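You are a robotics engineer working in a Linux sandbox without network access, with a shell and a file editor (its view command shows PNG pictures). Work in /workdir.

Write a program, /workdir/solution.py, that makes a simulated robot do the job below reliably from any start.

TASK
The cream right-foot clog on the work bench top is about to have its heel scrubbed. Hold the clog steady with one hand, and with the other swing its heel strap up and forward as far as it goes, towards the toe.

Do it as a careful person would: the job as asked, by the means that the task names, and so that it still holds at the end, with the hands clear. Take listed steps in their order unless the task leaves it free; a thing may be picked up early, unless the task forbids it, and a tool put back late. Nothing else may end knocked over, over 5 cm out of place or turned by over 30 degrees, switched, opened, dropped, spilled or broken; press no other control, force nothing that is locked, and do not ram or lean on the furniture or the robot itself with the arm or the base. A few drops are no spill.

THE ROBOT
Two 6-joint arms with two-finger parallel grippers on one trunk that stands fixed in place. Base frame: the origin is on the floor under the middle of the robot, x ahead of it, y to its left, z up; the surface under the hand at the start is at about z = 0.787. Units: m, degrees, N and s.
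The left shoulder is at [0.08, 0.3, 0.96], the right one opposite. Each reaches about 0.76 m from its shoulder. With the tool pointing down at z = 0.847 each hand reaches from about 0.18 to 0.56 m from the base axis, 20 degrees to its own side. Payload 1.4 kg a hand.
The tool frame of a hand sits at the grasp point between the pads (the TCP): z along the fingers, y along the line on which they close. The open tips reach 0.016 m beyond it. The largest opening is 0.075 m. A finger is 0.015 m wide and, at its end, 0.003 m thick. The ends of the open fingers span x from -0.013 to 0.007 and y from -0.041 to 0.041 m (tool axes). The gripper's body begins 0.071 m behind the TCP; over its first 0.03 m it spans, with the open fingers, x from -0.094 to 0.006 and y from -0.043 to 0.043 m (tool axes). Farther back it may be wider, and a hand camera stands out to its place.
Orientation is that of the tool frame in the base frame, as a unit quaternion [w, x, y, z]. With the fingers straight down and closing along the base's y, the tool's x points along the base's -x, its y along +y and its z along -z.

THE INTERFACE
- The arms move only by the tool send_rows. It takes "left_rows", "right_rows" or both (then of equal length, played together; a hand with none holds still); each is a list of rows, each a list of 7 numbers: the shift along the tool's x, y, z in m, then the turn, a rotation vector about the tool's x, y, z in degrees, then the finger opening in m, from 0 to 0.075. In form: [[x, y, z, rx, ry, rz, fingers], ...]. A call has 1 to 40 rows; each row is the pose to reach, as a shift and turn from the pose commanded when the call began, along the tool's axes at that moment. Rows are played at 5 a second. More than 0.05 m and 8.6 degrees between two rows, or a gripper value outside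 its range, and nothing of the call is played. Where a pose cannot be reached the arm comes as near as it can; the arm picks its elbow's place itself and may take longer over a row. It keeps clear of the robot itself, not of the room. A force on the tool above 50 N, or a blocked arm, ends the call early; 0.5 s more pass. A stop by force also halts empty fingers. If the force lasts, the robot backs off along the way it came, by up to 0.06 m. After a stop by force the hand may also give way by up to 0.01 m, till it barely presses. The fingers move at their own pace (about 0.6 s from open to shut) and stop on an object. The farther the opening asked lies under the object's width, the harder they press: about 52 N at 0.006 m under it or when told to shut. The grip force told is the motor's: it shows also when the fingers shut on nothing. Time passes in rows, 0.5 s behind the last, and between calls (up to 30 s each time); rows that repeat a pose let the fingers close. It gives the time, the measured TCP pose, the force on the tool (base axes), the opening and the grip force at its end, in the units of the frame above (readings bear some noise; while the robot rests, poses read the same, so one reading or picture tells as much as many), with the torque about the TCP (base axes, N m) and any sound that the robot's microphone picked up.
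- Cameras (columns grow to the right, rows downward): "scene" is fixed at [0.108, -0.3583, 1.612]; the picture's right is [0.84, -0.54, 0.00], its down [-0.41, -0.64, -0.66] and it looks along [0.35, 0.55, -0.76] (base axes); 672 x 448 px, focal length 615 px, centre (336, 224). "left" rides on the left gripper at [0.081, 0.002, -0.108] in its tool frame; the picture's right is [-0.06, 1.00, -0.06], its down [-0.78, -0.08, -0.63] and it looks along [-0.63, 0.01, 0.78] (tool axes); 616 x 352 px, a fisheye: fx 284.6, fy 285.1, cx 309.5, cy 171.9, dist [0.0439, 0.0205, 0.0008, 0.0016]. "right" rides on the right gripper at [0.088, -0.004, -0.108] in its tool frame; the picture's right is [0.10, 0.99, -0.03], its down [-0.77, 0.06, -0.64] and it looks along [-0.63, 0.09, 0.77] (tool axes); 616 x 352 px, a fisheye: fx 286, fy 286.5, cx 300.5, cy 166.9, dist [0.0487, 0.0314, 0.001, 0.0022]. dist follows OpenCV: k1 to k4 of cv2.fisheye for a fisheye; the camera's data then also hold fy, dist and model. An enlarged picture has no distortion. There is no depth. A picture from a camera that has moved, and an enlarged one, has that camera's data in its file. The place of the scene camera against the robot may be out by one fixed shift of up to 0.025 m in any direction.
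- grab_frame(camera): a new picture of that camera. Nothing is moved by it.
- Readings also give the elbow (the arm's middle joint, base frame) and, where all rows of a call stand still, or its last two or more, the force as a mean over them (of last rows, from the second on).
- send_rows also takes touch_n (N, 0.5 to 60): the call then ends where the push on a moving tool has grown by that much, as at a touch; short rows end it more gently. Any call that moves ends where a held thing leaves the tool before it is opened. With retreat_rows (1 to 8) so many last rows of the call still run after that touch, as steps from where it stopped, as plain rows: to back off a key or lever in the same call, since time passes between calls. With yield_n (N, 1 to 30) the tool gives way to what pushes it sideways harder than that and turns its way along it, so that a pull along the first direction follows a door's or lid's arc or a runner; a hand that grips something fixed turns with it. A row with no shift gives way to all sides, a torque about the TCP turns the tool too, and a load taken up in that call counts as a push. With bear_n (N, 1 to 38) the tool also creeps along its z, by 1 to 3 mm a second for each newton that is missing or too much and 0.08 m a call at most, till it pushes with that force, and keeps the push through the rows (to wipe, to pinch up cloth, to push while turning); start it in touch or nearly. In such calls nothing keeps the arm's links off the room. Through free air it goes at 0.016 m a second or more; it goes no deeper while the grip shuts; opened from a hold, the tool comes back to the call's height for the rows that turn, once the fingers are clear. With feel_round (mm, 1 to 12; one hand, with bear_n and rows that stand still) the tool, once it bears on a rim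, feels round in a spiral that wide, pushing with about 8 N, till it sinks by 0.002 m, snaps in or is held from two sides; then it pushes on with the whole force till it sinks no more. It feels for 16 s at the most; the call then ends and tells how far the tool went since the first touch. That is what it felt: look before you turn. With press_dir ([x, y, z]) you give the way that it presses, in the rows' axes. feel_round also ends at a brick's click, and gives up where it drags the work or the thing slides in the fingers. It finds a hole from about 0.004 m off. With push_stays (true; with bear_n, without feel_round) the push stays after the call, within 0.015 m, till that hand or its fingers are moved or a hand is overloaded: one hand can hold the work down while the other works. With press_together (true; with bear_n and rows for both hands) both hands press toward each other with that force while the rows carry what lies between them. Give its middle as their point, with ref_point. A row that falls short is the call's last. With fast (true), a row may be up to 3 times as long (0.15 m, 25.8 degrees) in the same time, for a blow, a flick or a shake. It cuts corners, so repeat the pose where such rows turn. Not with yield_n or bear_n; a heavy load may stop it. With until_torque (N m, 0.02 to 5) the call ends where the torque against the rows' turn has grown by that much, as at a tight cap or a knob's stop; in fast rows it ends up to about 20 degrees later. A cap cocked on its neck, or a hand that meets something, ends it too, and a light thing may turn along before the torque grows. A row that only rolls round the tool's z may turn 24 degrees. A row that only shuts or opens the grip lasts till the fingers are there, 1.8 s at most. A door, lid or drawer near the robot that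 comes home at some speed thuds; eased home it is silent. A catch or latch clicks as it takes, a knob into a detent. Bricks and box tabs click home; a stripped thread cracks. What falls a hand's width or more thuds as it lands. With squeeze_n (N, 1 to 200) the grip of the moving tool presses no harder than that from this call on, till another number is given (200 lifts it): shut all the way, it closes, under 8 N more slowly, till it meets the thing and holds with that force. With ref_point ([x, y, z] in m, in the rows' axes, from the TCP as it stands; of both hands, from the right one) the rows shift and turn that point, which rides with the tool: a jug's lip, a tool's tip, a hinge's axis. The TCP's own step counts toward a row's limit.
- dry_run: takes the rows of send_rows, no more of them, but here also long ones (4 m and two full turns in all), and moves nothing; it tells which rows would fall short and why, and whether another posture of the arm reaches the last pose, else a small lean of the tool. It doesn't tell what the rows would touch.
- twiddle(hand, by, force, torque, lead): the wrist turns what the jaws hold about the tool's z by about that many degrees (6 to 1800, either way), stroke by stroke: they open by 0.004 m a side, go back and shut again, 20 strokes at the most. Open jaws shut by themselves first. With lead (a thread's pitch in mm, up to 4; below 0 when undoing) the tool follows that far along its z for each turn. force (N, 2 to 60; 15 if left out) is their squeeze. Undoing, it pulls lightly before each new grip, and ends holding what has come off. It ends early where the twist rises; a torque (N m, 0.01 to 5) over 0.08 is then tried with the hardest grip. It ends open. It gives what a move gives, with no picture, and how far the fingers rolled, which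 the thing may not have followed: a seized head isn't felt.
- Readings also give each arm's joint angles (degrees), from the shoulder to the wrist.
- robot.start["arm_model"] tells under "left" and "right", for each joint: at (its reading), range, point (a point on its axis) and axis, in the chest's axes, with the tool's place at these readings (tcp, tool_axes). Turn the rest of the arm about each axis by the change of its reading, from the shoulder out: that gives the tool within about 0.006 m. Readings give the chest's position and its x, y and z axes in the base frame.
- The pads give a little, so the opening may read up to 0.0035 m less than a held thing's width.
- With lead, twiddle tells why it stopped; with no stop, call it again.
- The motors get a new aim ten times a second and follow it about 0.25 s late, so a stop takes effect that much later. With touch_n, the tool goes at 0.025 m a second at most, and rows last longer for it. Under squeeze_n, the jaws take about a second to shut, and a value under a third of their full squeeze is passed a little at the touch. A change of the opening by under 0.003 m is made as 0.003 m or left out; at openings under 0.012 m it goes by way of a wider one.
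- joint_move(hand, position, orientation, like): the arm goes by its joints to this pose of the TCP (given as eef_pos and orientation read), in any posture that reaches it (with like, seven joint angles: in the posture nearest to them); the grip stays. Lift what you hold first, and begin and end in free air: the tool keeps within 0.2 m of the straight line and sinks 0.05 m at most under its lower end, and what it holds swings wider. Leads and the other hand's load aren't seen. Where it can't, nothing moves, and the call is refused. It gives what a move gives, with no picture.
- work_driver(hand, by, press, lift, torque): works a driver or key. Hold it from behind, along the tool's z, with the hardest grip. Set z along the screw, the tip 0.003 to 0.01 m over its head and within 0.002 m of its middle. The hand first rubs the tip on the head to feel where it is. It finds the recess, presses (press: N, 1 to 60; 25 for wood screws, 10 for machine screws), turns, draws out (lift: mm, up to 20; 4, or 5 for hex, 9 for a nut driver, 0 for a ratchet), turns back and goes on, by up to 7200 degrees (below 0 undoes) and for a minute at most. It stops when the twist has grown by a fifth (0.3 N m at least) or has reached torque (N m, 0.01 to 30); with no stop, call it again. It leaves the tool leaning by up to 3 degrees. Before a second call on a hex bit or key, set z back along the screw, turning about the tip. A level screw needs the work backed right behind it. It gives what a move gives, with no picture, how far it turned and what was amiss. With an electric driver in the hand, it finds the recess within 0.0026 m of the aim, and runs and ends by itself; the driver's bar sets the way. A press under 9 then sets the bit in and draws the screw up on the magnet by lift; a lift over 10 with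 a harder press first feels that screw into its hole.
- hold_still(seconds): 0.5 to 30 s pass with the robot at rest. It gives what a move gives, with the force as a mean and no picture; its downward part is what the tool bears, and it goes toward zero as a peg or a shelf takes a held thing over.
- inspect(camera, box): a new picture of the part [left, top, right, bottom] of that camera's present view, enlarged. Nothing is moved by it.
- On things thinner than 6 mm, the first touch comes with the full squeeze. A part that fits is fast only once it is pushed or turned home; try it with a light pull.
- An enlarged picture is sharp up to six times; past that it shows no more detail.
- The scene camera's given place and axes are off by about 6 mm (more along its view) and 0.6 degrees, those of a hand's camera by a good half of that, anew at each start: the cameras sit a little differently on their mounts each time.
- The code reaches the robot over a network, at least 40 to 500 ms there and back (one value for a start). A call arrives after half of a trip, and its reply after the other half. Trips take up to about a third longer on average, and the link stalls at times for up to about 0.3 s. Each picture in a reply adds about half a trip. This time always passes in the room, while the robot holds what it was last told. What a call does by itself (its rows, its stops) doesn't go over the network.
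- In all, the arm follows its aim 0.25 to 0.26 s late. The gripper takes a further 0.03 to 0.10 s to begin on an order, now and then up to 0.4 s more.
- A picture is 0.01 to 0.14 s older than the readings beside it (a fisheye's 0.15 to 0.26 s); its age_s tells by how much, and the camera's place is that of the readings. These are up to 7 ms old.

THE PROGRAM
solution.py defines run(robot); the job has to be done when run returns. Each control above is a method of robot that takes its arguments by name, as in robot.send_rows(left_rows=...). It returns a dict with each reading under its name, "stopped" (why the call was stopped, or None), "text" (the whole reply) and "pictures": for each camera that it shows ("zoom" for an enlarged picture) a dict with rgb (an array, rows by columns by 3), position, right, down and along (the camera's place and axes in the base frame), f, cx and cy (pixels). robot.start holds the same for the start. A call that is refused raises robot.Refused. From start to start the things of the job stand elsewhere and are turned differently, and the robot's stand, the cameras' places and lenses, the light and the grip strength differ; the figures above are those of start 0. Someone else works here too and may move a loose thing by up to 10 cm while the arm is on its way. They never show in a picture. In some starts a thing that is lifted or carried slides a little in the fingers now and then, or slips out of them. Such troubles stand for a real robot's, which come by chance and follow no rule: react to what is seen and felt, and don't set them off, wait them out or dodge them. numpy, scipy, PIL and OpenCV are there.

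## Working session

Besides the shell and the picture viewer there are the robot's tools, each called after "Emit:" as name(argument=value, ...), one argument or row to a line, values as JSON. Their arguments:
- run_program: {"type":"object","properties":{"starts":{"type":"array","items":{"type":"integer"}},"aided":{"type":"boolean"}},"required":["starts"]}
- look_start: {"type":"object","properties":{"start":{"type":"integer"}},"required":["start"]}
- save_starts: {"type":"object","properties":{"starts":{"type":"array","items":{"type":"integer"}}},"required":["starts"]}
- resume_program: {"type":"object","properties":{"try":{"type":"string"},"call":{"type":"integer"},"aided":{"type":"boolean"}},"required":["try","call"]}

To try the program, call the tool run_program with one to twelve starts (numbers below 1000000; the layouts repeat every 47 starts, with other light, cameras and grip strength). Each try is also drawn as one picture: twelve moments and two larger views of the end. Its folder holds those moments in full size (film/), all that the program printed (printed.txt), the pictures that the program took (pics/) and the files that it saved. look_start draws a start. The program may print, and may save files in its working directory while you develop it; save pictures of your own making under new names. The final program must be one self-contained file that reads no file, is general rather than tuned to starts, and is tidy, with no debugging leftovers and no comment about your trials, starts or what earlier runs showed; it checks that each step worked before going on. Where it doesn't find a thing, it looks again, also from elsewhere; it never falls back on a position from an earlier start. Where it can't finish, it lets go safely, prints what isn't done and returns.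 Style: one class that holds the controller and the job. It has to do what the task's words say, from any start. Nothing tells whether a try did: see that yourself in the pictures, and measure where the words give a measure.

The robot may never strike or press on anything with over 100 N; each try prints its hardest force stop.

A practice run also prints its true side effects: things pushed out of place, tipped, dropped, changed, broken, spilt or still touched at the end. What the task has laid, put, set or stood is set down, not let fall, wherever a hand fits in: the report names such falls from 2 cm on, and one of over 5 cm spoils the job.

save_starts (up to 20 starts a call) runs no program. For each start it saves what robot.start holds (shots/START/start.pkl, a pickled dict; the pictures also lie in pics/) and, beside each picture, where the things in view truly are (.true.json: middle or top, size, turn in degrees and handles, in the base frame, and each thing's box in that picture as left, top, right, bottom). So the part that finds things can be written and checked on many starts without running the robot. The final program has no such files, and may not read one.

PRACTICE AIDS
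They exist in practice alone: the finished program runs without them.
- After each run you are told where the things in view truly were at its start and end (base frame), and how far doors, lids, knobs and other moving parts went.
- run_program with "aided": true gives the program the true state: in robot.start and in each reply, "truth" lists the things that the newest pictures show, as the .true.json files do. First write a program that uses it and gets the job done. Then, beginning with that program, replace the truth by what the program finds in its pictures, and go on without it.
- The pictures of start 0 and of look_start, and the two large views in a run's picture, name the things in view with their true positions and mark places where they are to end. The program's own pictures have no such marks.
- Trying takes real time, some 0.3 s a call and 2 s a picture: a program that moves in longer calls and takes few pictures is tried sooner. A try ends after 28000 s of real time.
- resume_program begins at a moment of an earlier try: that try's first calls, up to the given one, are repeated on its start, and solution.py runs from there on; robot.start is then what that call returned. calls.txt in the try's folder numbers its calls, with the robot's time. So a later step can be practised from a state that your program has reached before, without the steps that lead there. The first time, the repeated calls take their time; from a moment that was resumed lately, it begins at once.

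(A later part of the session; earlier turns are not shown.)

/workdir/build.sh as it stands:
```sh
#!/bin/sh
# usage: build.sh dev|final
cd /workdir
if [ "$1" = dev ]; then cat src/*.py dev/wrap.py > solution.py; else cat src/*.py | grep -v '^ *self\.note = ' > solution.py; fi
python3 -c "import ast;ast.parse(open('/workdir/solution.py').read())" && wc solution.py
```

```bash
cd /workdir && cat src/d_job.py
```

```text
# The job.
PARKED = np.array([0, 0, 75, 75, 0, 0]) * DEG
USUAL_LAG = np.array([0.2, 0.6, 0.4, 0.3, 0.3, 0.25]) * DEG
FAIR_FIT, GOOD_FIT, SURE_FIT = 0.4, 0.5, 0.65
ATTEMPTS, MOST_SHIFTS = 20, 8
EASY_REACH = np.array([0.45, 0.0])
SWING_STEP, FEELING_STEP, OVERSWING = 8 * DEG, 3.5 * DEG, 10 * DEG
SLACK = 3.5 * DEG  # how far the strap stays behind the hand's readings for each N m
WARY_STEP = 1 * DEG  # for each row, once a hand may have got caught: a stop then comes before the force is great
ASKEW, LONGEST_TURN = 14 * DEG, 15 * DEG


class ClogJob:
    """The controller and the job. A step that doesn't work raises RuntimeError; the hands then let go and try anew."""

    def __init__(self, robot):
        self.robot = robot
        self.reply = robot.start
        self.aim = {hand: self.joints(hand) for hand in SIDE}
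        self.lag = {hand: np.outer([-1, 1], USUAL_LAG) for hand in SIDE}
        self.opening = {hand: WIDE_OPEN for hand in SIDE}
        self.refusals = {hand: 0 for hand in SIDE}
        self.last_view = {hand: self.joints(hand) for hand in SIDE}
        self.state, self.covariance = FIRST_GUESS.copy(), np.diag(FIRST_SPREAD ** 2)
        self.rng = np.random.default_rng(0)
        self.holding = self.gripping = self.hold = self.held_at = None
        self.torque = 1.0
        self.lost, self.surveyed, self.wary = True, False, False
        self.overview = make_shot("scene", self.reply["pictures"]["scene"], self.reply)
        self.first_yaw, self.found_at = None, []
        self.under_way, self.failures = None, []
        self.shifts = self.swings_to_stop = 0

    # Moving

    def joints(self, hand):
        return read_joints(self.reply, hand)

    def pose(self, hand, q=None):
        """The tool's true pose at joint readings q, by default the present ones."""
        return pose_of(hand, (self.joints(hand) if q is None else q) + self.state[OFFSET[hand]])

    def send(self, aims, pace=1.0):
        """Leads the aim of one arm, or of both together, through joint angles that are given by hand."""
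        paths, count = {}, 1
        leaning = [self.holding, self.gripping, *(hand for hand in aims if self.miss(hand, self.aim[hand]) > 0.025)]
        for hand, path in aims.items():
            corners = np.vstack([self.aim[hand], np.clip(path, JOINT_LOW, JOINT_HIGH)])
            fine = np.concatenate([np.linspace(a, b, 30) for a, b in zip(corners, corners[1:])])
            position, axes = pose_of(hand, fine)
            turns = Rotation.from_matrix(inverse(axes[:-1]) @ axes[1:]).magnitude()
            shifts = np.linalg.norm(np.diff(position, axis=0), axis=1)
            bends = self.wary * np.abs(np.diff(fine[:, :3], axis=0)).max(1) / WARY_STEP
            length = np.r_[0, np.cumsum(np.maximum(np.maximum(shifts / 0.035, turns / (7 * DEG)) / pace, bends))]
            paths[hand], count = (length, fine), max(count, 1 + int(length[-1]))
        for shares in np.array_split(np.r_[1:count + 1, count] / count, 1 + count // 40):
            rows, steps = {}, {}
            for hand, (length, fine) in paths.items():
                steps[hand] = np.stack([np.interp(shares * length[-1], length, angles) for angles in fine.T], -1)
                (origin, frame), (position, axes) = pose_of(hand, self.aim[hand]), pose_of(hand, steps[hand])
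                rows[hand + "_rows"] = np.c_[(position - origin) @ frame,
                                             Rotation.from_matrix(frame.T @ axes).as_rotvec(degrees=True),
                                             np.full(len(shares), self.opening[hand])].tolist()
            self.reply = self.robot.send_rows(**rows)
            trouble = re.search(r"(stopped in|out of reach.*?) row (\d+).*", self.reply["text"])
            last = min(int(trouble[2]), len(shares)) - 1 if trouble else -1
            for hand in aims:
                let_go = self.reply["stopped"] or trouble and hand not in leaning
                self.aim[hand] = self.joints(hand) if let_go else steps[hand][last]
            self.wary |= bool(self.reply["stopped"])
            if trouble or self.reply["stopped"]:
                raise RuntimeError(self.reply["stopped"] or trouble[0])

    def lead(self, hand, change):
        """How far the aim has to be ahead of joints that move this way, against their friction."""
        back, forth = self.lag[hand]
        return (forth + back) / 2 + (forth - back) / 2 * np.tanh(change / (0.04 * DEG))

    def move(self, hand, path, pace=1.0):
        """Moves through free air, and learns from where the joints come to rest how they lag."""
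        path = np.atleast_2d(path)
        changes = np.diff(path, axis=0, prepend=[self.joints(hand)])
        self.send({hand: path + self.lead(hand, changes)}, pace)
        lag = np.clip(self.aim[hand] - self.joints(hand), -2.5 * DEG, 2.5 * DEG)
        self.lag[hand] += 0.8 * (np.outer([-1, 1], changes[-1]) > 0.06 * DEG) * (lag - self.lag[hand])

    def glide(self, hand, goal):
        """Moves the tool in a straight line to the pose at joint readings `goal`."""
        (start, start_axes), (end, end_axes) = pose_of(hand, self.joints(hand)), pose_of(hand, goal)
        share = np.linspace(0, 1, 5)[1:, None]
        axes = start_axes @ turn(share * Rotation.from_matrix(start_axes.T @ end_axes).as_rotvec())
        self.move(hand, joints_for(hand, start + share * (end - start), axes), 0.25)

    def trim(self, hand, goal):
        """Takes out a small miss with the wrist alone, since the large joints stick and then jump."""
        q = self.joints(hand)
        wrist, error = jacobian(hand, q)[:3, 3:], pose_of(hand, goal)[0] - pose_of(hand, q)[0]
        q[3:] += np.linalg.solve(wrist.T @ wrist + 0.04 ** 2 * np.eye(3), wrist.T @ error)
        self.move(hand, q, 0.25)

    def miss(self, hand, goal):
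        return np.linalg.norm(self.pose(hand)[0] - self.pose(hand, goal)[0])

    def set_fingers(self, hand, opening):
        self.opening[hand] = opening
        self.send({hand: self.aim[hand]})

    def gap(self, hand, q, other_q):
        """The gap between the arms as they stand or, if that is less, as the robot takes them to stand."""
        arms = (hand, q), (OTHER[hand], other_q)
        true = gap_between(*(arm_balls(h, joints + self.state[OFFSET[h]], self.opening[h]) for h, joints in arms))
        return np.minimum(true, gap_between(*(arm_balls(h, joints, self.opening[h]) for h, joints in arms)))

    def free_room(self, hand, q):
        """The room between an arm at q and the clog, the bench, the trunk and the other arm."""
        gap = self.gap(hand, q, self.joints(OTHER[hand]))
        return np.min([gap, *clearances(hand, self.state, q, self.opening[hand])], 0)

    def travel(self, hand, goal):
        """Goes to `goal` along a curve that keeps clear of things."""
        start = self.joints(hand)
        share = np.linspace(0, 1, 16)[1:, None]
        detours = self.rng.normal(size=(250, 6)) * np.outer(np.linspace(0, 0.7, 250), [0.5, 0.7, 0.7, 1, 1, 1])
        vias = (start + goal) / 2 + detours
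        paths = (1 - share) ** 2 * start + 2 * share * (1 - share) * vias[:, None] + share ** 2 * goal
        room = self.free_room(hand, paths)
        steps = np.linalg.norm(np.diff(pose_of(hand, paths)[0], axis=1), axis=-1)
        cost = (shortfall(room, 0.01, 0.07) + shortfall(joint_room(paths), 1 * DEG, 6 * DEG)).mean(1) + steps.sum(1)
        best = np.argmin(cost + 0.05 * np.linalg.norm(detours, axis=1))
        needed = min(0.007, self.free_room(hand, start), room[best, -1]) - 0.002 * (1 + self.refusals[hand])
        if room[best].min() < needed:
            self.refusals[hand] += 1
            raise RuntimeError(f"no clear way for the {hand} arm")
        self.refusals[hand] = 0
        try:
            self.move(hand, paths[best])
        except RuntimeError:
            reached = np.linalg.norm(paths[best] - self.joints(hand), axis=1).argmin()
            self.move(hand, np.vstack([start, paths[best, :reached]])[::-1])
            raise
        self.check_aim(hand, paths[best, -1] - paths[best, -2])

    def check_aim(self, hand, last_change):
        """A stop leaves the arm's own aim off the one kept here; in free air that shows as a lag beyond friction's."""
        if np.abs(self.aim[hand] - self.joints(hand) - USUAL_LAG * np.sign(last_change)).max() > 2 * DEG:
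            self.lag[hand] = np.outer([-1, 1], USUAL_LAG)
            self.aim[hand] = self.joints(hand) + self.lead(hand, last_change)

    def upper_hand_first(self):
        """The order in which the arms get out of each other's way; one that has found no way waits for the other."""
        return sorted(SIDE, key=lambda hand: (self.refusals[hand], -self.pose(hand)[0][2]))

    # Seeing

    def shoot(self, camera):
        return make_shot(camera, self.robot.grab_frame(camera=camera)["pictures"][camera], self.reply)

    def doubt(self, index, spread):
        index = np.r_[index]
        self.covariance[index, index] += np.square(spread)

    def look(self, camera):
        """Takes a picture and, if the clog is about where it was thought to be, refines the estimate."""
        shot = self.shoot(camera)
        self.doubt((0, 1, YAW, STRAP), (0.0015, 0.0015, 0.7 * DEG, 0.7 * DEG))
        if camera in SIDE:
            moved = np.linalg.norm(self.joints(camera) - self.last_view[camera])
            self.doubt(OFFSET[camera], np.interp(moved, [0, 1], [0.1, 0.7]) * DEG)
            self.last_view[camera] = self.joints(camera)
        share, state, covariance = track(shot, self.state, self.covariance, self.rng)
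        seen = share >= (FAIR_FIT if self.gripping else GOOD_FIT if self.holding else SURE_FIT)
        if seen:
            self.state, self.covariance = state, covariance
        return seen

    def keep_sight(self, hand):
        if not self.look(hand):
            self.lost = True
            raise RuntimeError("the clog isn't seen where it was")

    def viewpoint(self, hand, others_way=()):
        """Joint readings for a view of the whole clog, out of the way of the other arm and of the scene camera."""
        q = PARKED + self.rng.uniform([-60, -25, -35, -60, -50, -40], [60, 55, 35, 5, 50, 40], (30000, 6)) * DEG
        tcp, axes = self.pose(hand, q)
        sight = self.state[PLACE] + MIDDLE - tcp - apply(axes, [0.085, 0, -0.108])
        cost = (shortfall((unit(sight) * apply(axes, [-0.45, 0, 0.893])).sum(-1), 0.97, 1)
                + ((np.linalg.norm(sight, axis=1) - 0.35) / 0.08) ** 2 + shortfall(-unit(sight)[:, 2], 0.4, 0.7)
                + shortfall(SIDE[hand] * (tcp[:, 1] - self.state[1]), 0, 0.12) + 0.2 * (q[:, 4:] ** 2).sum(1))
        q, cost = q[np.argsort(cost)[:300]], np.sort(cost)[:300]
        room = np.min([self.free_room(hand, q), *(self.gap(hand, q, other_q) for other_q in others_way)], 0)
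        from_clog = arm_balls(hand, q, 0)[0] - self.state[PLACE] - MIDDLE
        aside = np.linalg.norm(np.cross(from_clog, unit(self.overview["axes"] @ self.landmark())), axis=-1).min(-1)
        return q[np.argmin(cost + shortfall(room, 0.06, 0.12) + shortfall(aside, 0, 0.14))]

    def landmark(self):
        """Where the scene camera sees the clog. Unlike its place, that doesn't drift with the arms' calibration."""
        position, axes = camera_pose(self.overview, self.state)
        return (self.state[PLACE] + MIDDLE - position) @ axes

    def way_to(self, landmark):
        """The shift over the bench that takes the clog to a landmark."""
        now, then = np.array([self.landmark(), landmark]) @ self.overview["axes"].T
        return then * now[2] / then[2] - now

    def remember_place(self):
        """Keeps where the clog stood at first and, if it is found elsewhere, where someone else has left it."""
        distance = np.linalg.norm(self.way_to(self.found_at[0])) if self.found_at else np.inf
        if distance > 0.16 and not self.surveyed:
            self.first_yaw, self.found_at = self.state[YAW], [self.landmark()]
        elif 0.025 < distance < 0.12 and len(self.found_at) == 1 and not (self.shifts or self.wary):
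            self.found_at.append(self.landmark())

    def spot(self, shot):
        """Searches one picture for the clog, and tells whether it is there."""
        share, state, covariance = search(shot, self.state, self.covariance, self.rng)
        if share >= SURE_FIT:
            self.state, self.covariance, self.lost = state, covariance, False
            self.doubt((0, 1, 2, YAW), (0.008, 0.008, 0.01, 3 * DEG))
        return share >= SURE_FIT

    def find(self):
        """Searches the whole bench with each camera, and again with the arms raised and turned."""
        if not self.surveyed:
            self.state, self.covariance = FIRST_GUESS.copy(), np.diag(FIRST_SPREAD ** 2)
        for swivel in (None, 0, -22, 25):
            if swivel is not None:
                self.park(swivel * DEG)
            if any(self.spot(self.shoot(camera)) for camera in MOUNT):
                return
        raise RuntimeError("the clog isn't in sight")

    def survey(self):
        """Measures the clog and its strap with all cameras."""
        self.state[STRAP] = min(self.state[STRAP], STRAP_FORWARD)
        self.doubt(STRAP, 5 * DEG)
        if self.lost:
            self.find()
        for hand in self.upper_hand_first():
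            self.travel(hand, self.viewpoint(hand))
            self.keep_sight(hand)
        self.look("scene")
        self.remember_place()
        self.surveyed = True

    def park(self, swivel=0.0):
        for hand in 3 * self.upper_hand_first():
            goal = np.r_[SIDE[hand] * swivel, PARKED[1:]]
            if self.miss(hand, goal) > 0.05:
                self.guarded(self.travel, hand, goal)

    # The job

    def dislike(self, hand, q):
        """The added cost of poses like those at which a step has failed."""
        position, axes = pose_of(hand, q)
        cost = np.zeros(q.shape[:-1])
        for place, rotation in (pose_of(*failure) for failure in self.failures if failure[0] == hand):
            apart = ((position - place) ** 2).sum(-1) / 0.03 ** 2 + ((axes - rotation) ** 2).sum((-1, -2)) / 0.5
            cost += 2 * np.exp(-apart)
        return cost

    def stand_before(self, hand, touch, opening):
        """Goes to where the straight way in to a touch begins. An idle other hand steps aside and watches."""
        other = OTHER[hand]
        way_in = np.array([joints_at(hand, self.state, touch, back) for back in (STAND_OFF, 0)])
        if not self.holding and self.gap(other, self.joints(other), way_in).min() < 0.05:
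            self.travel(other, self.viewpoint(other, way_in))
        self.under_way, self.opening[hand] = (hand, way_in[1]), opening
        self.travel(hand, way_in[0])
        if not self.holding:
            self.keep_sight(other)

    def reach_in(self, hand, touch):
        """Goes straight in to a touch, steering by the hand's camera."""
        for back in (0.55 * STAND_OFF, 0.3 * STAND_OFF, 0):
            self.keep_sight(hand)
            goal = joints_at(hand, self.state, touch, back)
            if joint_room(goal + 0.6 * NEARLY_STRETCHED) < 0:
                raise RuntimeError(f"the {hand} hand's place is out of reach")
            self.glide(hand, goal)
        self.keep_sight(hand)
        goal = joints_at(hand, self.state, touch)
        for tolerance in (0.005, 0.008):
            if self.miss(hand, goal) > tolerance:
                self.glide(hand, goal)
        for tolerance in (0.0015, 0.003):
            if tolerance < self.miss(hand, goal) < 0.012:
                self.trim(hand, goal)
        self.note = f"want miss {1000 * self.miss(hand, goal):.0f}"
        if self.miss(hand, goal) > 0.007:
            raise RuntimeError(f"the {hand} hand doesn't get to its place")

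    def holding_aim(self, strength, counterforce=0):
        push = self.hold[strength] * turn(self.state[YAW] * UP) @ self.hold["push"]
        hand, q = self.holding, self.held_at
        aim = lean(hand, q, push + counterforce)
        return q + (aim - q) * bearable_share(hand, q, aim) + self.lead(hand, 0)

    def come_close(self, hand, touch):
        """Brings the shut fingers to just short of their place on the clog."""
        self.stand_before(hand, before_last_step(touch), 0.0)
        self.holding, self.hold = hand, touch
        self.reach_in(hand, before_last_step(touch))

    def shift_clog(self, ways):
        """Moves the clog over the bench in the best of these ways, and tells whether there was one."""
        _, hand, touch, after = plan_shift(self.state, ways, self.dislike)
        if not hand:
            return False
        change = after - self.state
        self.note = f"{'DRAG' if touch['on_strap'] else 'PUSH'} {change[YAW] / DEG:.0f} {np.round(1000 * change[:2])} {hand[0]} x{touch['point'][0] * 1000:.0f} c{_:.1f}"
        if touch["on_strap"]:
            self.grip_strap(hand, touch)
        else:
            self.come_close(hand, touch)
        self.shifts += 1
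        self.state += change
        self.doubt((0, 1, YAW), (0.012, 0.012, 6 * DEG))
        self.glide(hand, joints_at(hand, self.state, touch))
        return True

    def straighten(self):
        """If the clog has been turned since it was first seen, turns it part of the way back. Tells whether it did."""
        askew = (self.first_yaw - self.state[YAW] + np.pi) % (2 * np.pi) - np.pi
        if self.shifts >= MOST_SHIFTS or not ASKEW < abs(askew) < 60 * DEG:
            return False
        change = np.sign(askew) * min(abs(askew) - ASKEW / 3, LONGEST_TURN)
        return self.shift_clog(turning_pushes(self.state, change, self.way_to(self.found_at[-1])))

    def bring_nearer(self):
        """Slides a clog that is out of reach back to its first place, or from there a step toward the robot."""
        back, toward = self.way_to(self.found_at[0]), unit(np.r_[EASY_REACH - self.state[:2], 0])
        if self.shifts >= MOST_SHIFTS or back @ toward < -0.1:
            return False
        return self.shift_clog(slides(self.state, back if back @ toward > 0.02 else 0.04 * toward))

    def is_displaced(self):
        """The clog stands neither near its first place nor where someone else has left it."""
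        self.note = f"off {[round(1000 * np.linalg.norm(self.way_to(place))) for place in self.found_at]}"
        return all(np.linalg.norm(self.way_to(place)) > limit for place, limit in zip(self.found_at, (0.04, 0.016)))

    def put_back(self):
        """If the robot has displaced the clog, slides it near its first place again. Tells whether it did."""
        back = self.way_to(self.found_at[0])
        return self.is_displaced() and self.shift_clog(slides(self.state, back - 0.02 * unit(back)))

    def hold_down(self, hand, hold):
        """Sets the shut fingers on the clog and leans on them lightly."""
        self.come_close(hand, hold)
        self.glide(hand, joints_at(hand, self.state, before_last_step(hold, 0.15)))
        self.held_at = joints_at(hand, self.state, hold)
        self.send({hand: self.holding_aim("light")}, 0.2)
        self.note = f"want rest {np.round(1000 * (self.pose(hand)[0] - self.pose(hand, self.held_at)[0]) @ turn(self.state[YAW] * UP))}"
        self.check_hold()
        self.doubt((0, 1, YAW), (0.003, 0.003, 1.5 * DEG))

    def check_hold(self):
        """The arm's links bend by a tenth of its lean at most; any more and the fingers have moved."""
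        hand = self.holding
        moved, bend = self.pose(hand)[0] - self.pose(hand, self.held_at)[0], 0.1 * self.miss(hand, self.aim[hand])
        if np.linalg.norm(moved[:2]) > 0.018 or np.linalg.norm(moved) > 0.012 + bend:
            self.under_way, self.wary = (hand, self.held_at), True
            raise RuntimeError("the clog isn't held steady")

    def check_grip(self):
        if not 0.014 < self.reply[self.gripping + "_finger_gap"] < 0.034:
            raise RuntimeError("the strap isn't between the fingers")

    def grip_strap(self, hand, grip):
        self.stand_before(hand, grip, GRIP_OPENING)
        self.gripping = hand
        self.reach_in(hand, grip)
        self.set_fingers(hand, 0.0)
        self.check_grip()

    def swing(self, hand, grip, end):
        """Turns the gripped strap about its hinge, leaning harder as long as it lags, and then feels for its stop."""
        def bearing():
            x, _, z = (self.pose(hand)[0] - self.state[PLACE]) @ turn(self.state[YAW] * UP) - HINGE * self.state[SIZE]
            return np.arctan2(z, -x)

        def lean_to(angle, torque):
            there = with_strap_at(self.state, angle)
            q, before = (joints_at(hand, with_strap_at(there, a), grip) for a in (angle, angle - 0.01))
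            force, moment, counterforce = swing_loads(there, self.hold, grip, torque)
            self.under_way = hand, q
            self.send({hand: lean(hand, q, force, moment) + self.lead(hand, q - before),
                       self.holding: self.holding_aim("firm", counterforce)}, 0.4)
            self.note = f"want {angle / DEG:.0f} now {(bearing() - zero) / DEG:.0f} torque {torque:.1f} holder {1000 * self.miss(self.holding, self.held_at):.0f}"
            self.state[STRAP] = np.clip(bearing() - zero - SLACK * torque, start, STRAP_FORWARD)
            self.check_grip()
            self.check_hold()

        start, zero = self.state[STRAP], bearing() - self.state[STRAP]
        self.doubt((0, 1, YAW, STRAP), (0.008, 0.008, 4 * DEG, 10 * DEG))
        lean_to(start, 0.5 * self.torque)
        for angle in np.linspace(start, end, 2 + int((end - start) / SWING_STEP))[1:]:
            lean_to(angle, self.torque)
            behind = angle - (bearing() - zero)
            self.torque = np.clip(self.torque + 5 * behind, 0.3, 2.5)
            if behind > 15 * DEG:
                raise RuntimeError("the strap doesn't follow")
        beyond = SLACK * self.torque + OVERSWING * (end >= STRAP_FORWARD)
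        for angle in end + np.arange(FEELING_STEP, beyond, FEELING_STEP):
            q, before = joints_at(hand, with_strap_at(self.state, angle), grip), bearing()
            if joint_room(q + 0.3 * NEARLY_STRETCHED) > 0 and self.gap(hand, q, self.held_at) > 0:
                lean_to(angle, self.torque)
            else:
                self.failures.append((hand, q))
            if bearing() - before < 0.35 * FEELING_STEP:
                break
        self.swings_to_stop += end >= STRAP_FORWARD

    def back_off(self, hand, first_step=(0, 0, 0)):
        """Draws the fingers straight back, after as much of a first step as leaves them clear of the strap."""
        position, axes = pose_of(hand, self.joints(hand))
        starts = position + np.outer([1, 0.75, 0.5, 0.3, 0.1], first_step)
        lines = starts[:, None] - np.outer(np.linspace(0, STAND_OFF, 8), axes[:, 2])
        paths = kept_in_range(hand, joints_for(hand, lines, axes))
        from_strap = clearances(hand, self.state, paths, self.opening[hand])[2]
        path = paths[np.minimum(from_strap.min(1), 0.008).argmax()]
        free = (joint_room(path + NEARLY_STRETCHED) > 0) & (trunk_room(*arm_balls(hand, path, 0)) > 0.02)
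        self.move(hand, path[:max(4, np.cumprod(free).sum())], 0.4)

    def ease(self, keep_holding=False):
        """Takes the lean off both arms, or all but the holding hand's light one."""
        aims = {hand: self.joints(hand) + self.lead(hand, 0) for hand in SIDE}
        if keep_holding:
            aims[self.holding] = self.holding_aim("light")
        try:
            self.send(aims, 0.4)
        except RuntimeError:
            self.wary = True
            for hand in self.upper_hand_first():
                self.guarded(self.send, {hand: aims[hand]}, 0.4)

    def release_strap(self, keep_holding=False):
        hand, self.gripping = self.gripping, None
        if hand:
            self.guarded(self.ease, keep_holding)
            self.guarded(self.set_fingers, hand, GRIP_OPENING)
            self.back_off(hand)
            self.look(hand)

    def release_clog(self):
        hand, self.holding = self.holding, None
        if hand:
            self.guarded(self.ease)
            self.back_off(hand, -1.2 * turn(self.state[YAW] * UP) @ self.hold["last_step"])
            self.doubt((0, 1, YAW), (0.004, 0.004, 2 * DEG))

    def strap_is_forward(self):
        """The strap has been led to its stop and is seen there; a doubtful look calls for a second push."""
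        short = STRAP_FORWARD - self.state[STRAP] + np.sqrt(self.covariance[STRAP, STRAP])
        return self.swings_to_stop > 0 and short < (4 if self.swings_to_stop == 1 else 7) * DEG

    def attempt(self, last):
        """Looks, and does the next part of the job. Tells whether it was seen to be done already."""
        self.survey()
        if not last and self.straighten():
            return False
        if last or self.strap_is_forward():
            return self.strap_is_forward() and (last or not self.put_back())
        cost, holder, hold, strokes = plan(self.state, self.dislike)
        self.note = ("PLAN", holder or "-", hold, strokes, cost)
        if cost > POOR_PLAN and self.bring_nearer():
            return False
        if not strokes:
            raise RuntimeError("the hands don't reach the clog and its strap")
        self.hold_down(holder, hold)
        for grip, end in strokes:
            self.grip_strap(OTHER[holder], grip)
            self.check_hold()
            self.swing(OTHER[holder], grip, end)
            self.release_strap(keep_holding=True)
        return False

    def guarded(self, step, *arguments):
        try:
            return step(*arguments)
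        except (RuntimeError, self.robot.Refused) as trouble:
            print("Setback:", trouble)
            self.note = f"SETBACK {trouble}"
            if self.under_way:
                self.failures.append(self.under_way)
            return False
        finally:
            self.under_way = None

    def run(self):
        if self.spot(self.overview):
            self.remember_place()
        for hand in SIDE:
            self.guarded(self.move, hand, [np.r_[self.joints(hand)[0], (self.joints(hand) + PARKED)[1:] / 2], PARKED])
        for number in range(ATTEMPTS):
            done = self.guarded(self.attempt, number == ATTEMPTS - 1)
            self.guarded(self.release_strap)
            self.guarded(self.release_clog)
            if done:
                break
        self.guarded(self.park)
        print("The heel strap is right forward." if done else "Not done: the heel strap isn't seen right forward.")
        if self.surveyed and self.is_displaced():
            print("Not done: the clog isn't back in its place.")


def run(robot):
    ClogJob(robot).run()
```

```bash
cd /workdir && cp -r src src_v6 && ./build.sh final && awk 'length>120' solution.py; grep -n "note\|truth\|open(" solution.py; cp solution.py solution_046.py; cat src/c_plan.py
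```

```text
 1303  8428 68007 solution.py
# The plans. A touch is a tool pose in the frame of the clog or of its strap; a dict of arrays holds many at once.
FROM_CLOG = distance_field(sole_grid(60), upper_grid(40))
FROM_STRAP = distance_field(strap_grid(60) * [1, 1, 1.15])
GRIP_OPENING = 0.042
STAND_OFF = 0.07
POOR_PLAN, WORST_PLAN = 20.0, 50.0
STIFF_HINGE = 2.1  # N m that plans allow for
FARTHEST_LEAN = 0.185
SURE_FRICTION = 0.4
SOLE_FRONT = 0.072  # where the sole leaves the bench; the strap's hinge tips the clog over this line


def combinations(*values):
    return np.array(list(itertools.product(*values)), float).T


def with_strap_at(state, angle):
    return np.r_[state[:STRAP], angle, state[STRAP + 1:]]


def joints_at(hand, state, touch, back=0.0):
    """Joint readings that put the hand at a touch, or so far short of it."""
    part = turn(state[YAW] * UP) @ strap_turn(state[STRAP] * touch["on_strap"])
    rotation = part @ touch["axes"]
    position = in_base(state, touch["point"].reshape(-1, 3), touch["on_strap"]).reshape(touch["point"].shape)
    return joints_for(hand, position - back * rotation[..., 2], rotation) - state[OFFSET[hand]]


def trunk_room(centres, radii):
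    """How far a hand and its forearm are from the robot's trunk."""
    return (np.maximum(centres[..., 0] - 0.15, centres[..., 2] - 0.905) - radii)[..., :-4].min(-1)


def clearances(hand, state, q, opening):
    """The room round the arm, that of its fingers from the clog, and that of its fingers from the strap."""
    centres, radii = arm_balls(hand, q + state[OFFSET[hand]], opening)
    local = (centres - state[PLACE]) @ turn(state[YAW] * UP) / state[SIZE]
    bench = local[..., 2] * state[SIZE] - radii
    clog = FROM_CLOG(local) * state[SIZE] - radii
    strap = FROM_STRAP((local - HINGE) @ strap_turn(state[STRAP])) * state[SIZE] - radii
    room = np.min([bench.min(-1), trunk_room(centres, radii), np.minimum(clog, strap)[..., FINGER_BALLS:].min(-1)], 0)
    return room, clog[..., :FINGER_BALLS].min(-1), strap[..., :FINGER_BALLS].min(-1)


def pick(touches, which):
    return {key: value[which] for key, value in touches.items()}


def aimed_axes(heading, tilt, roll):
    """Tool axes that point along a level heading, tilted down, and rolled from the camera hanging below."""
    level = np.stack([np.broadcast_to(-UP, heading.shape), np.cross(UP, heading), heading], -1)
    return level @ turn(np.outer(tilt, [0, 1, 0])) @ turn(np.outer(roll, UP))


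def touching(point, axes, last_step, cost):
    """Touches of the shut fingers, which are moved along their last step till they meet the clog."""
    fingers = hand_balls(0)[:FINGER_BALLS]
    for _ in range(8):
        gap = (FROM_CLOG(point[:, None] + fingers[:, :3] @ inverse(axes)) - fingers[:, 3]).min(-1)
        point += np.outer(gap, unit(last_step))
    return {"point": point, "axes": axes, "last_step": np.broadcast_to(last_step, point.shape), "cost": cost,
            "on_strap": np.zeros(len(cost), bool)}


def resting(point, axes, drop, push, cost, **forces):
    """Holds, where the fingers come straight down on the clog from the height `drop`.

    They push along `push`, with `light` N by themselves and `firm` N while the strap is swung. The other hand
    then presses the strap toward its hinge with the share `press` of that and pulls it round with up to `pull` N.
    """
    return {**touching(point, axes, -drop * UP, cost), "push": np.broadcast_to(push, point.shape),
            **{key: np.full(len(cost), value) for key, value in forces.items()}}


def rim_holds():
    """Shut fingers laid over the heel's rim, under the strap, so far in that they stay on it if the clog slides."""
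    def rim(t):
        width, _, _, height = SOLE(np.abs(t))
        return vectors(-0.96 * HALF_LENGTH * np.cos(t), 0.86 * np.sign(t) * width, height) / 1000

    overlap, *angles = combinations((0.014, 0.023), range(-36, 37, 9), range(-60, 61, 15), (18, 26, 34),
                                    (-110, -90, -70, -50, 50, 70, 90, 110))
    where, skew, tilt, roll = np.radians(angles)
    inward = unit(np.cross(rim(where + 0.02) - rim(where - 0.02), UP))
    heading = apply(turn(np.outer(skew, UP)), inward)
    axes = aimed_axes(heading, tilt, roll)
    tip = rim(where) + heading * (overlap / np.cos(0.7 * skew))[:, None]
    inside = np.linalg.norm((tip[:, None] - rim(np.linspace(-1.2, 1.2, 100)))[..., :2], axis=-1).min(1)
    cost = (where ** 2 + (skew / 1.6) ** 2 + ((tilt - 0.42) / 0.45) ** 2 + ((np.abs(roll) - np.pi / 2) / 0.9) ** 2
            + 1 + shortfall(inside, 0.013, 0.022))
    holds = resting(tip + 0.008 * UP - 0.016 * axes[..., 2], axes, 0.005, unit(0.15 * inward - UP), cost,
                    light=5.5, firm=16.0, press=0.33, pull=9.5)
    return pick(holds, inside > 0.012)


def footbed_holds():
    """Shut fingertips set into the heel's cup, where they can't slip off. The strap has to be up for that."""
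    x, heading, tilt, roll = combinations((-0.1, -0.086), np.arange(-140, 141, 20) * DEG,
                                          np.arange(30, 81, 10) * DEG, np.arange(-135, 136, 45) * DEG)
    axes = aimed_axes(vectors(np.cos(heading), np.sin(heading), 0), tilt, roll)
    return resting(vectors(x, 0, 0.07) - 0.016 * axes[..., 2], axes, 0.012, -UP, 0.4 * np.cos(tilt),
                   light=8.0, firm=22.0, press=0.15, pull=9.5)


def upper_holds():
    """Shut fingertips set on the ridge of the upper."""
    x, heading, tilt, roll = combinations((4, 20, 36, 44, 52, 62), np.arange(0, 360, 20) * DEG,
                                          np.arange(20, 81, 15) * DEG, np.arange(-135, 136, 45) * DEG)
    axes = aimed_axes(vectors(np.cos(heading), np.sin(heading), 0), tilt, roll)
    point = vectors(x, 0, UPPER(np.arccos(-x / HALF_LENGTH))[0] + 10) / 1000 - 0.016 * axes[..., 2]
    push = unit(np.array([-0.2, 0, -1]))
    cost = 0.3 + (1 - axes[..., 2] @ push) ** 2
    return resting(point, axes, 0.015, push, cost, light=10.0, firm=27.0, press=0.33, pull=4.5)


def sole_touches(x, inward):
    """Shut fingertips against the sole's wall, pushing along `inward` through the point x of its long axis."""
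    heading, tilt, roll = combinations(range(0, 360, 20), range(20, 81, 15), range(-135, 181, 45)) * DEG
    axes = aimed_axes(vectors(np.cos(heading), np.sin(heading), 0), tilt, roll)
    point = [x, 0, 0.024] - inward * [0.165, 0.075, 0] - 0.016 * axes[..., 2]
    return touching(point, axes, 0.008 * inward, shortfall(axes[..., 2] @ inward, 0.15, 0.5))


def all_grips():
    """Ways to pinch the strap from edge to edge, and how awkward each is."""
    bearing, skew, twist, flip = combinations(np.arange(-36, 37, 6) * DEG, np.arange(-60, 61, 10) * DEG,
                                              np.arange(-30, 31, 10) * DEG, (-1, 1))
    along = unit(strap_line(bearing + 0.01) - strap_line(bearing - 0.01))
    z, y = apply(turn(np.outer(skew, UP)), np.cross(along, UP)), np.outer(flip, UP)
    axes = turn(twist[:, None] * along) @ np.stack([np.cross(y, z), y, z], -1)
    return {"point": strap_line(bearing) + apply(axes, [0.003, 0, 0.002]), "axes": axes, "along": along, "twist": twist,
            "cost": (twist / 0.55) ** 2 + (skew / 1.2) ** 2, "on_strap": np.ones(len(twist), bool)}


HOLDS, GRIPS = (footbed_holds(), upper_holds(), rim_holds()), all_grips()


def swing_loads(state, hold, grip, torque):
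    """What turns the hinge with that torque: the pinch's force and moment, and the holding hand's counterforce."""
    heading = turn(state[YAW] * UP)
    strap, (forward, axis, _) = heading @ strap_turn(state[STRAP]), heading.T
    effort = min(torque / STIFF_HINGE, 1)
    pull = np.multiply.outer(hold["pull"] * effort, strap[:, 2])
    press = np.multiply.outer(hold["press"] * hold["firm"], heading @ strap_turn(min(state[STRAP], np.pi / 2))[:, 0])
    arm = state[SIZE] * grip["point"] @ strap.T
    moment = np.multiply.outer(torque - np.cross(arm, press) @ axis, axis) - np.cross(arm, pull)
    counter = np.minimum((pull + press) @ forward, SURE_FRICTION * hold["firm"] + hold["firm"] * hold["push"][..., 0])
    return pull + press, moment, -np.multiply.outer(effort * counter, forward)


def if_stiff(cost):
    """Flattens a cost that comes true only with a stiff hinge, so that it ranks below a sure collision."""
    return np.minimum(cost, 4 + 0.15 * cost)


def reach_cost(hand, state, touches, opening, force, moment):
    """Which touches the hand reaches, its joints there, the cost of that, and the fingers' clearances."""
    q = joints_at(hand, state, touches)
    which = np.flatnonzero(joint_room(q) > 2 * DEG)
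    q, force, moment = (np.broadcast_to(v, (len(q), np.shape(v)[-1]))[which] for v in (q, force, moment))
    room, from_clog, from_strap = clearances(hand, state, q, opening)
    aim = lean(hand, q, force, moment)
    cost = (touches["cost"][which] + shortfall(room, 0.008, 0.022) + shortfall(joint_room(q), 4 * DEG, 20 * DEG)
            + if_stiff(shortfall(joint_room(aim + NEARLY_STRETCHED), 2 * DEG, 10 * DEG))
            + shortfall(trunk_room(*arm_balls(hand, aim, 0)), 0, 0.02))
    return which, q, cost, from_clog, from_strap


def before_last_step(touch, share=1.0):
    return {**touch, "point": touch["point"] - share * touch.get("last_step", 0)}


def entry_cost(hand, state, touches, opening):
    """The cost of the straight way in to touches, or out of them."""
    cost = 0
    for back in (STAND_OFF / 2, STAND_OFF):
        q = joints_at(hand, state, before_last_step(touches), back)
        cost = np.maximum(cost, shortfall(joint_room(q), 2 * DEG, 8 * DEG)
                          + shortfall(np.min(clearances(hand, state, q, opening), 0), 0.002, 0.01))
    return cost


def bearable_share(hand, q, aim):
    """How much of a lean the arm may take before it counts as blocked."""
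    return np.minimum(1, FARTHEST_LEAN / np.linalg.norm(pose_of(hand, aim)[0] - pose_of(hand, q)[0], axis=-1))


def rated_holds(hand, state, holds, angles):
    """The holds in reach, with their joints and the cost of keeping them while the strap passes these angles."""
    holds = pick(holds, joint_room(joints_at(hand, state, holds)) > 2 * DEG)
    heading, q = turn(state[YAW] * UP), joints_at(hand, state, holds)
    if not len(q):
        return holds
    for angle in angles:
        counter = swing_loads(with_strap_at(state, angle), holds, pick(GRIPS, 0), STIFF_HINGE)[2]
        aim = lean(hand, q, holds["firm"][:, None] * holds["push"] @ heading.T + counter)
        holds["firm"] = holds["firm"] * bearable_share(hand, q, aim)
    tip = holds["point"] + 0.016 * holds["axes"][..., 2]
    worst = 0
    for angle in angles:
        now = with_strap_at(state, angle)
        force, _, counter = swing_loads(now, holds, pick(GRIPS, 0), STIFF_HINGE)
        push = holds["firm"][:, None] * holds["push"] @ heading.T + counter
        tipping = STIFF_HINGE + state[SIZE] * (np.cross(HINGE - [SOLE_FRONT, 0, 0], force @ heading)
                                               + np.cross(tip - [SOLE_FRONT, 0, 0], push @ heading))[:, 1]
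        _, _, cost, _, from_strap = reach_cost(hand, now, holds, 0, push, np.zeros(3))
        cost += shortfall(from_strap, 0.002, 0.011) + if_stiff(shortfall(-tipping, -0.15, 0.5))
        worst = np.maximum(worst, cost)
    worst += np.maximum(*(entry_cost(hand, with_strap_at(state, angle), holds, 0) for angle in angles[[0, -1]]))
    lifted = joints_at(hand, state, before_last_step(holds, 0.6))
    worst += shortfall(clearances(hand, with_strap_at(state, angles[-1]), lifted, 0)[2], 0.004, 0.012)
    return {**holds, "joints": q, "aim": lean(hand, q, push), "cost": worst}


def grip_costs(hand, state, hold, angles):
    """For each grip at each strap angle: the joints, the cost of being there and that of getting in or out."""
    shape = len(GRIPS["cost"]), len(angles)
    joints, there, entry = np.zeros((*shape, 6)), np.full(shape, np.inf), np.full(shape, np.inf)
    for k, angle in enumerate(angles):
        now = with_strap_at(state, angle)
        force, moment, _ = swing_loads(now, hold, GRIPS, STIFF_HINGE)
        which, q, cost, from_clog, _ = reach_cost(hand, now, GRIPS, GRIP_OPENING, force, moment)
        wringing = (moment @ turn(state[YAW] * UP) @ strap_turn(angle) * GRIPS["along"]).sum(-1) + 0.9 * GRIPS["twist"]
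        joints[which, k] = q
        there[which, k] = (cost + shortfall(from_clog, 0.001, 0.008)
                           + if_stiff(shortfall(-np.abs(wringing[which]), -1, -0.2)))
        entry[which, k] = entry_cost(hand, now, pick(GRIPS, which), GRIP_OPENING)
    if angles[-1] >= STRAP_FORWARD:
        joints[:, -1] = joints_at(hand, with_strap_at(state, STRAP_FORWARD + 6 * DEG), GRIPS)
        there[:, -1] += np.interp(joint_room(joints[:, -1]), [-2 * DEG, 6 * DEG], [3, 0])
    return joints, there, entry


def cheapest_strokes(there, entry):
    """Splits the swing into strokes, each with a grip of its own. Gives the cost and (grip, last angle's index)s."""
    last = there.shape[1] - 1
    plans = {last: (0.0, [])}
    for i in reversed(range(last)):
        cost = np.maximum.accumulate(there[:, i:], 1) + np.maximum(entry[:, i:], entry[:, [i]]) + 0.5
        plans[i] = min((cost[:, j - i].min() + plans[j][0], [(cost[:, j - i].argmin(), j)] + plans[j][1])
                       for j in range(i + 1, last + 1))
    return plans[0]


def plan_swing(state, end, dislike, worst):
    """The cheapest way to swing the strap to `end` under one hold: cost, holder, hold and (grip, angle) strokes."""
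    angles = np.linspace(state[STRAP], end, 2 + int(abs(end - state[STRAP]) / (15 * DEG)))
    choices = [(hand, rated_holds(hand, state, holds, angles)) for hand in SIDE for holds in HOLDS]
    best = worst, None, None, []
    for holder, holds in sorted(choices, key=lambda choice: choice[1]["cost"].min(initial=np.inf)):
        if holds["cost"].min(initial=np.inf) + 0.7 > best[0]:
            break
        swinger, hold_cost = OTHER[holder], holds["cost"] + dislike(holder, holds["joints"])
        grip_joints, there, entry = grip_costs(swinger, state, pick(holds, hold_cost.argmin()), angles)
        there += dislike(swinger, grip_joints)
        usable, least = there < there.min(0) + 3, cheapest_strokes(there, entry)[0]
        swinging_arm = arm_balls(swinger, grip_joints[usable] + state[OFFSET[swinger]], GRIP_OPENING)
        order = np.argsort(hold_cost)
        for h in np.r_[order[:40], order[40:400:4]]:
            if hold_cost[h] + least > best[0] - 0.15:
                break
            to_arm, to_aim = (gap_between(swinging_arm, arm_balls(holder, holds[key][h] + state[OFFSET[holder]], 0))
                              for key in ("joints", "aim"))
            beside = np.full(there.shape, np.inf)
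            beside[usable] = there[usable] + shortfall(np.minimum(to_arm, to_aim + 0.008), 0.006, 0.018)
            cost, strokes = cheapest_strokes(beside, entry)
            if cost + hold_cost[h] < best[0]:
                best = cost + hold_cost[h], holder, pick(holds, h), [(pick(GRIPS, g), angles[k]) for g, k in strokes]
    return best


def plan(state, dislike):
    """The best swing for the whole way, or for its first part if a change of hold makes that easier."""
    choice = plan_swing(state, STRAP_FORWARD, dislike, WORST_PLAN)
    for middle in (80 * DEG, 55 * DEG):
        if choice[0] > 3.5 and middle > state[STRAP] + 15 * DEG:
            first, *way = plan_swing(state, middle, dislike, choice[0] - 1)
            second = plan_swing(with_strap_at(state, middle), STRAP_FORWARD, dislike, choice[0] - first)[0]
            if first + second < choice[0] - 0.1:
                choice = first + second, *way
    return choice


def turning_pushes(state, change, shift):
    """Pushes on toe or heel that turn the clog: touches, the state after, and the cost of not moving it by `shift`."""
    for x, pivot in ((0.095, -0.055), (-0.105, 0.035)):
        step = pivot * state[SIZE] * (turn(state[YAW] * UP) - turn((state[YAW] + change) * UP))[:, 0]
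        after = np.r_[state[PLACE] + step, state[YAW] + change, state[SIZE:]]
        yield sole_touches(x, vectors(0, np.sign(x * change), 0)), after, np.linalg.norm(shift - step) / 0.005


def slides(state, shift):
    """Pinches on the strap and pushes on the sole that slide the clog by about `shift`, in the same form."""
    ways = [(GRIPS, share * shift, (GRIPS["twist"] / 0.15) ** 2) for share in (1, 0.75, 0.5)]
    for inward in vectors([1, -1, 0, 0], [0, 0, 1, -1], 0):
        heading = turn(state[YAW] * UP) @ inward
        if heading @ unit(shift) > 0.8:
            ways.append((sole_touches(-0.012, inward), heading * (heading @ shift), 0))
    for touches, step, cost in ways:
        missing = np.linalg.norm(shift - step) / np.linalg.norm(shift)
        yield touches, np.r_[state[PLACE] + step, state[YAW:]], cost + 15 * missing


def plan_shift(state, ways, dislike):
    """The cheapest of these ways to move the clog: cost, hand, touch and the state after it."""
    best = WORST_PLAN, None, None, None
    for (touches, after, basic_cost), hand in itertools.product(ways, SIDE):
        opening = GRIP_OPENING if touches is GRIPS else 0
        cost = basic_cost + dislike(hand, joints_at(hand, state, touches))
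        for now in (state, after):
            which, _, reach, from_clog, from_strap = reach_cost(hand, now, touches, opening, np.zeros(3), np.zeros(3))
            there = np.full(len(cost), np.inf)
            there[which] = (reach + shortfall(from_clog if opening else from_strap, 0.004, 0.015)
                            + entry_cost(hand, now, pick(touches, which), opening))
            cost += there / 2
        if cost.min() < best[0]:
            best = cost.min(), hand, pick(touches, cost.argmin()), after
    return best
```

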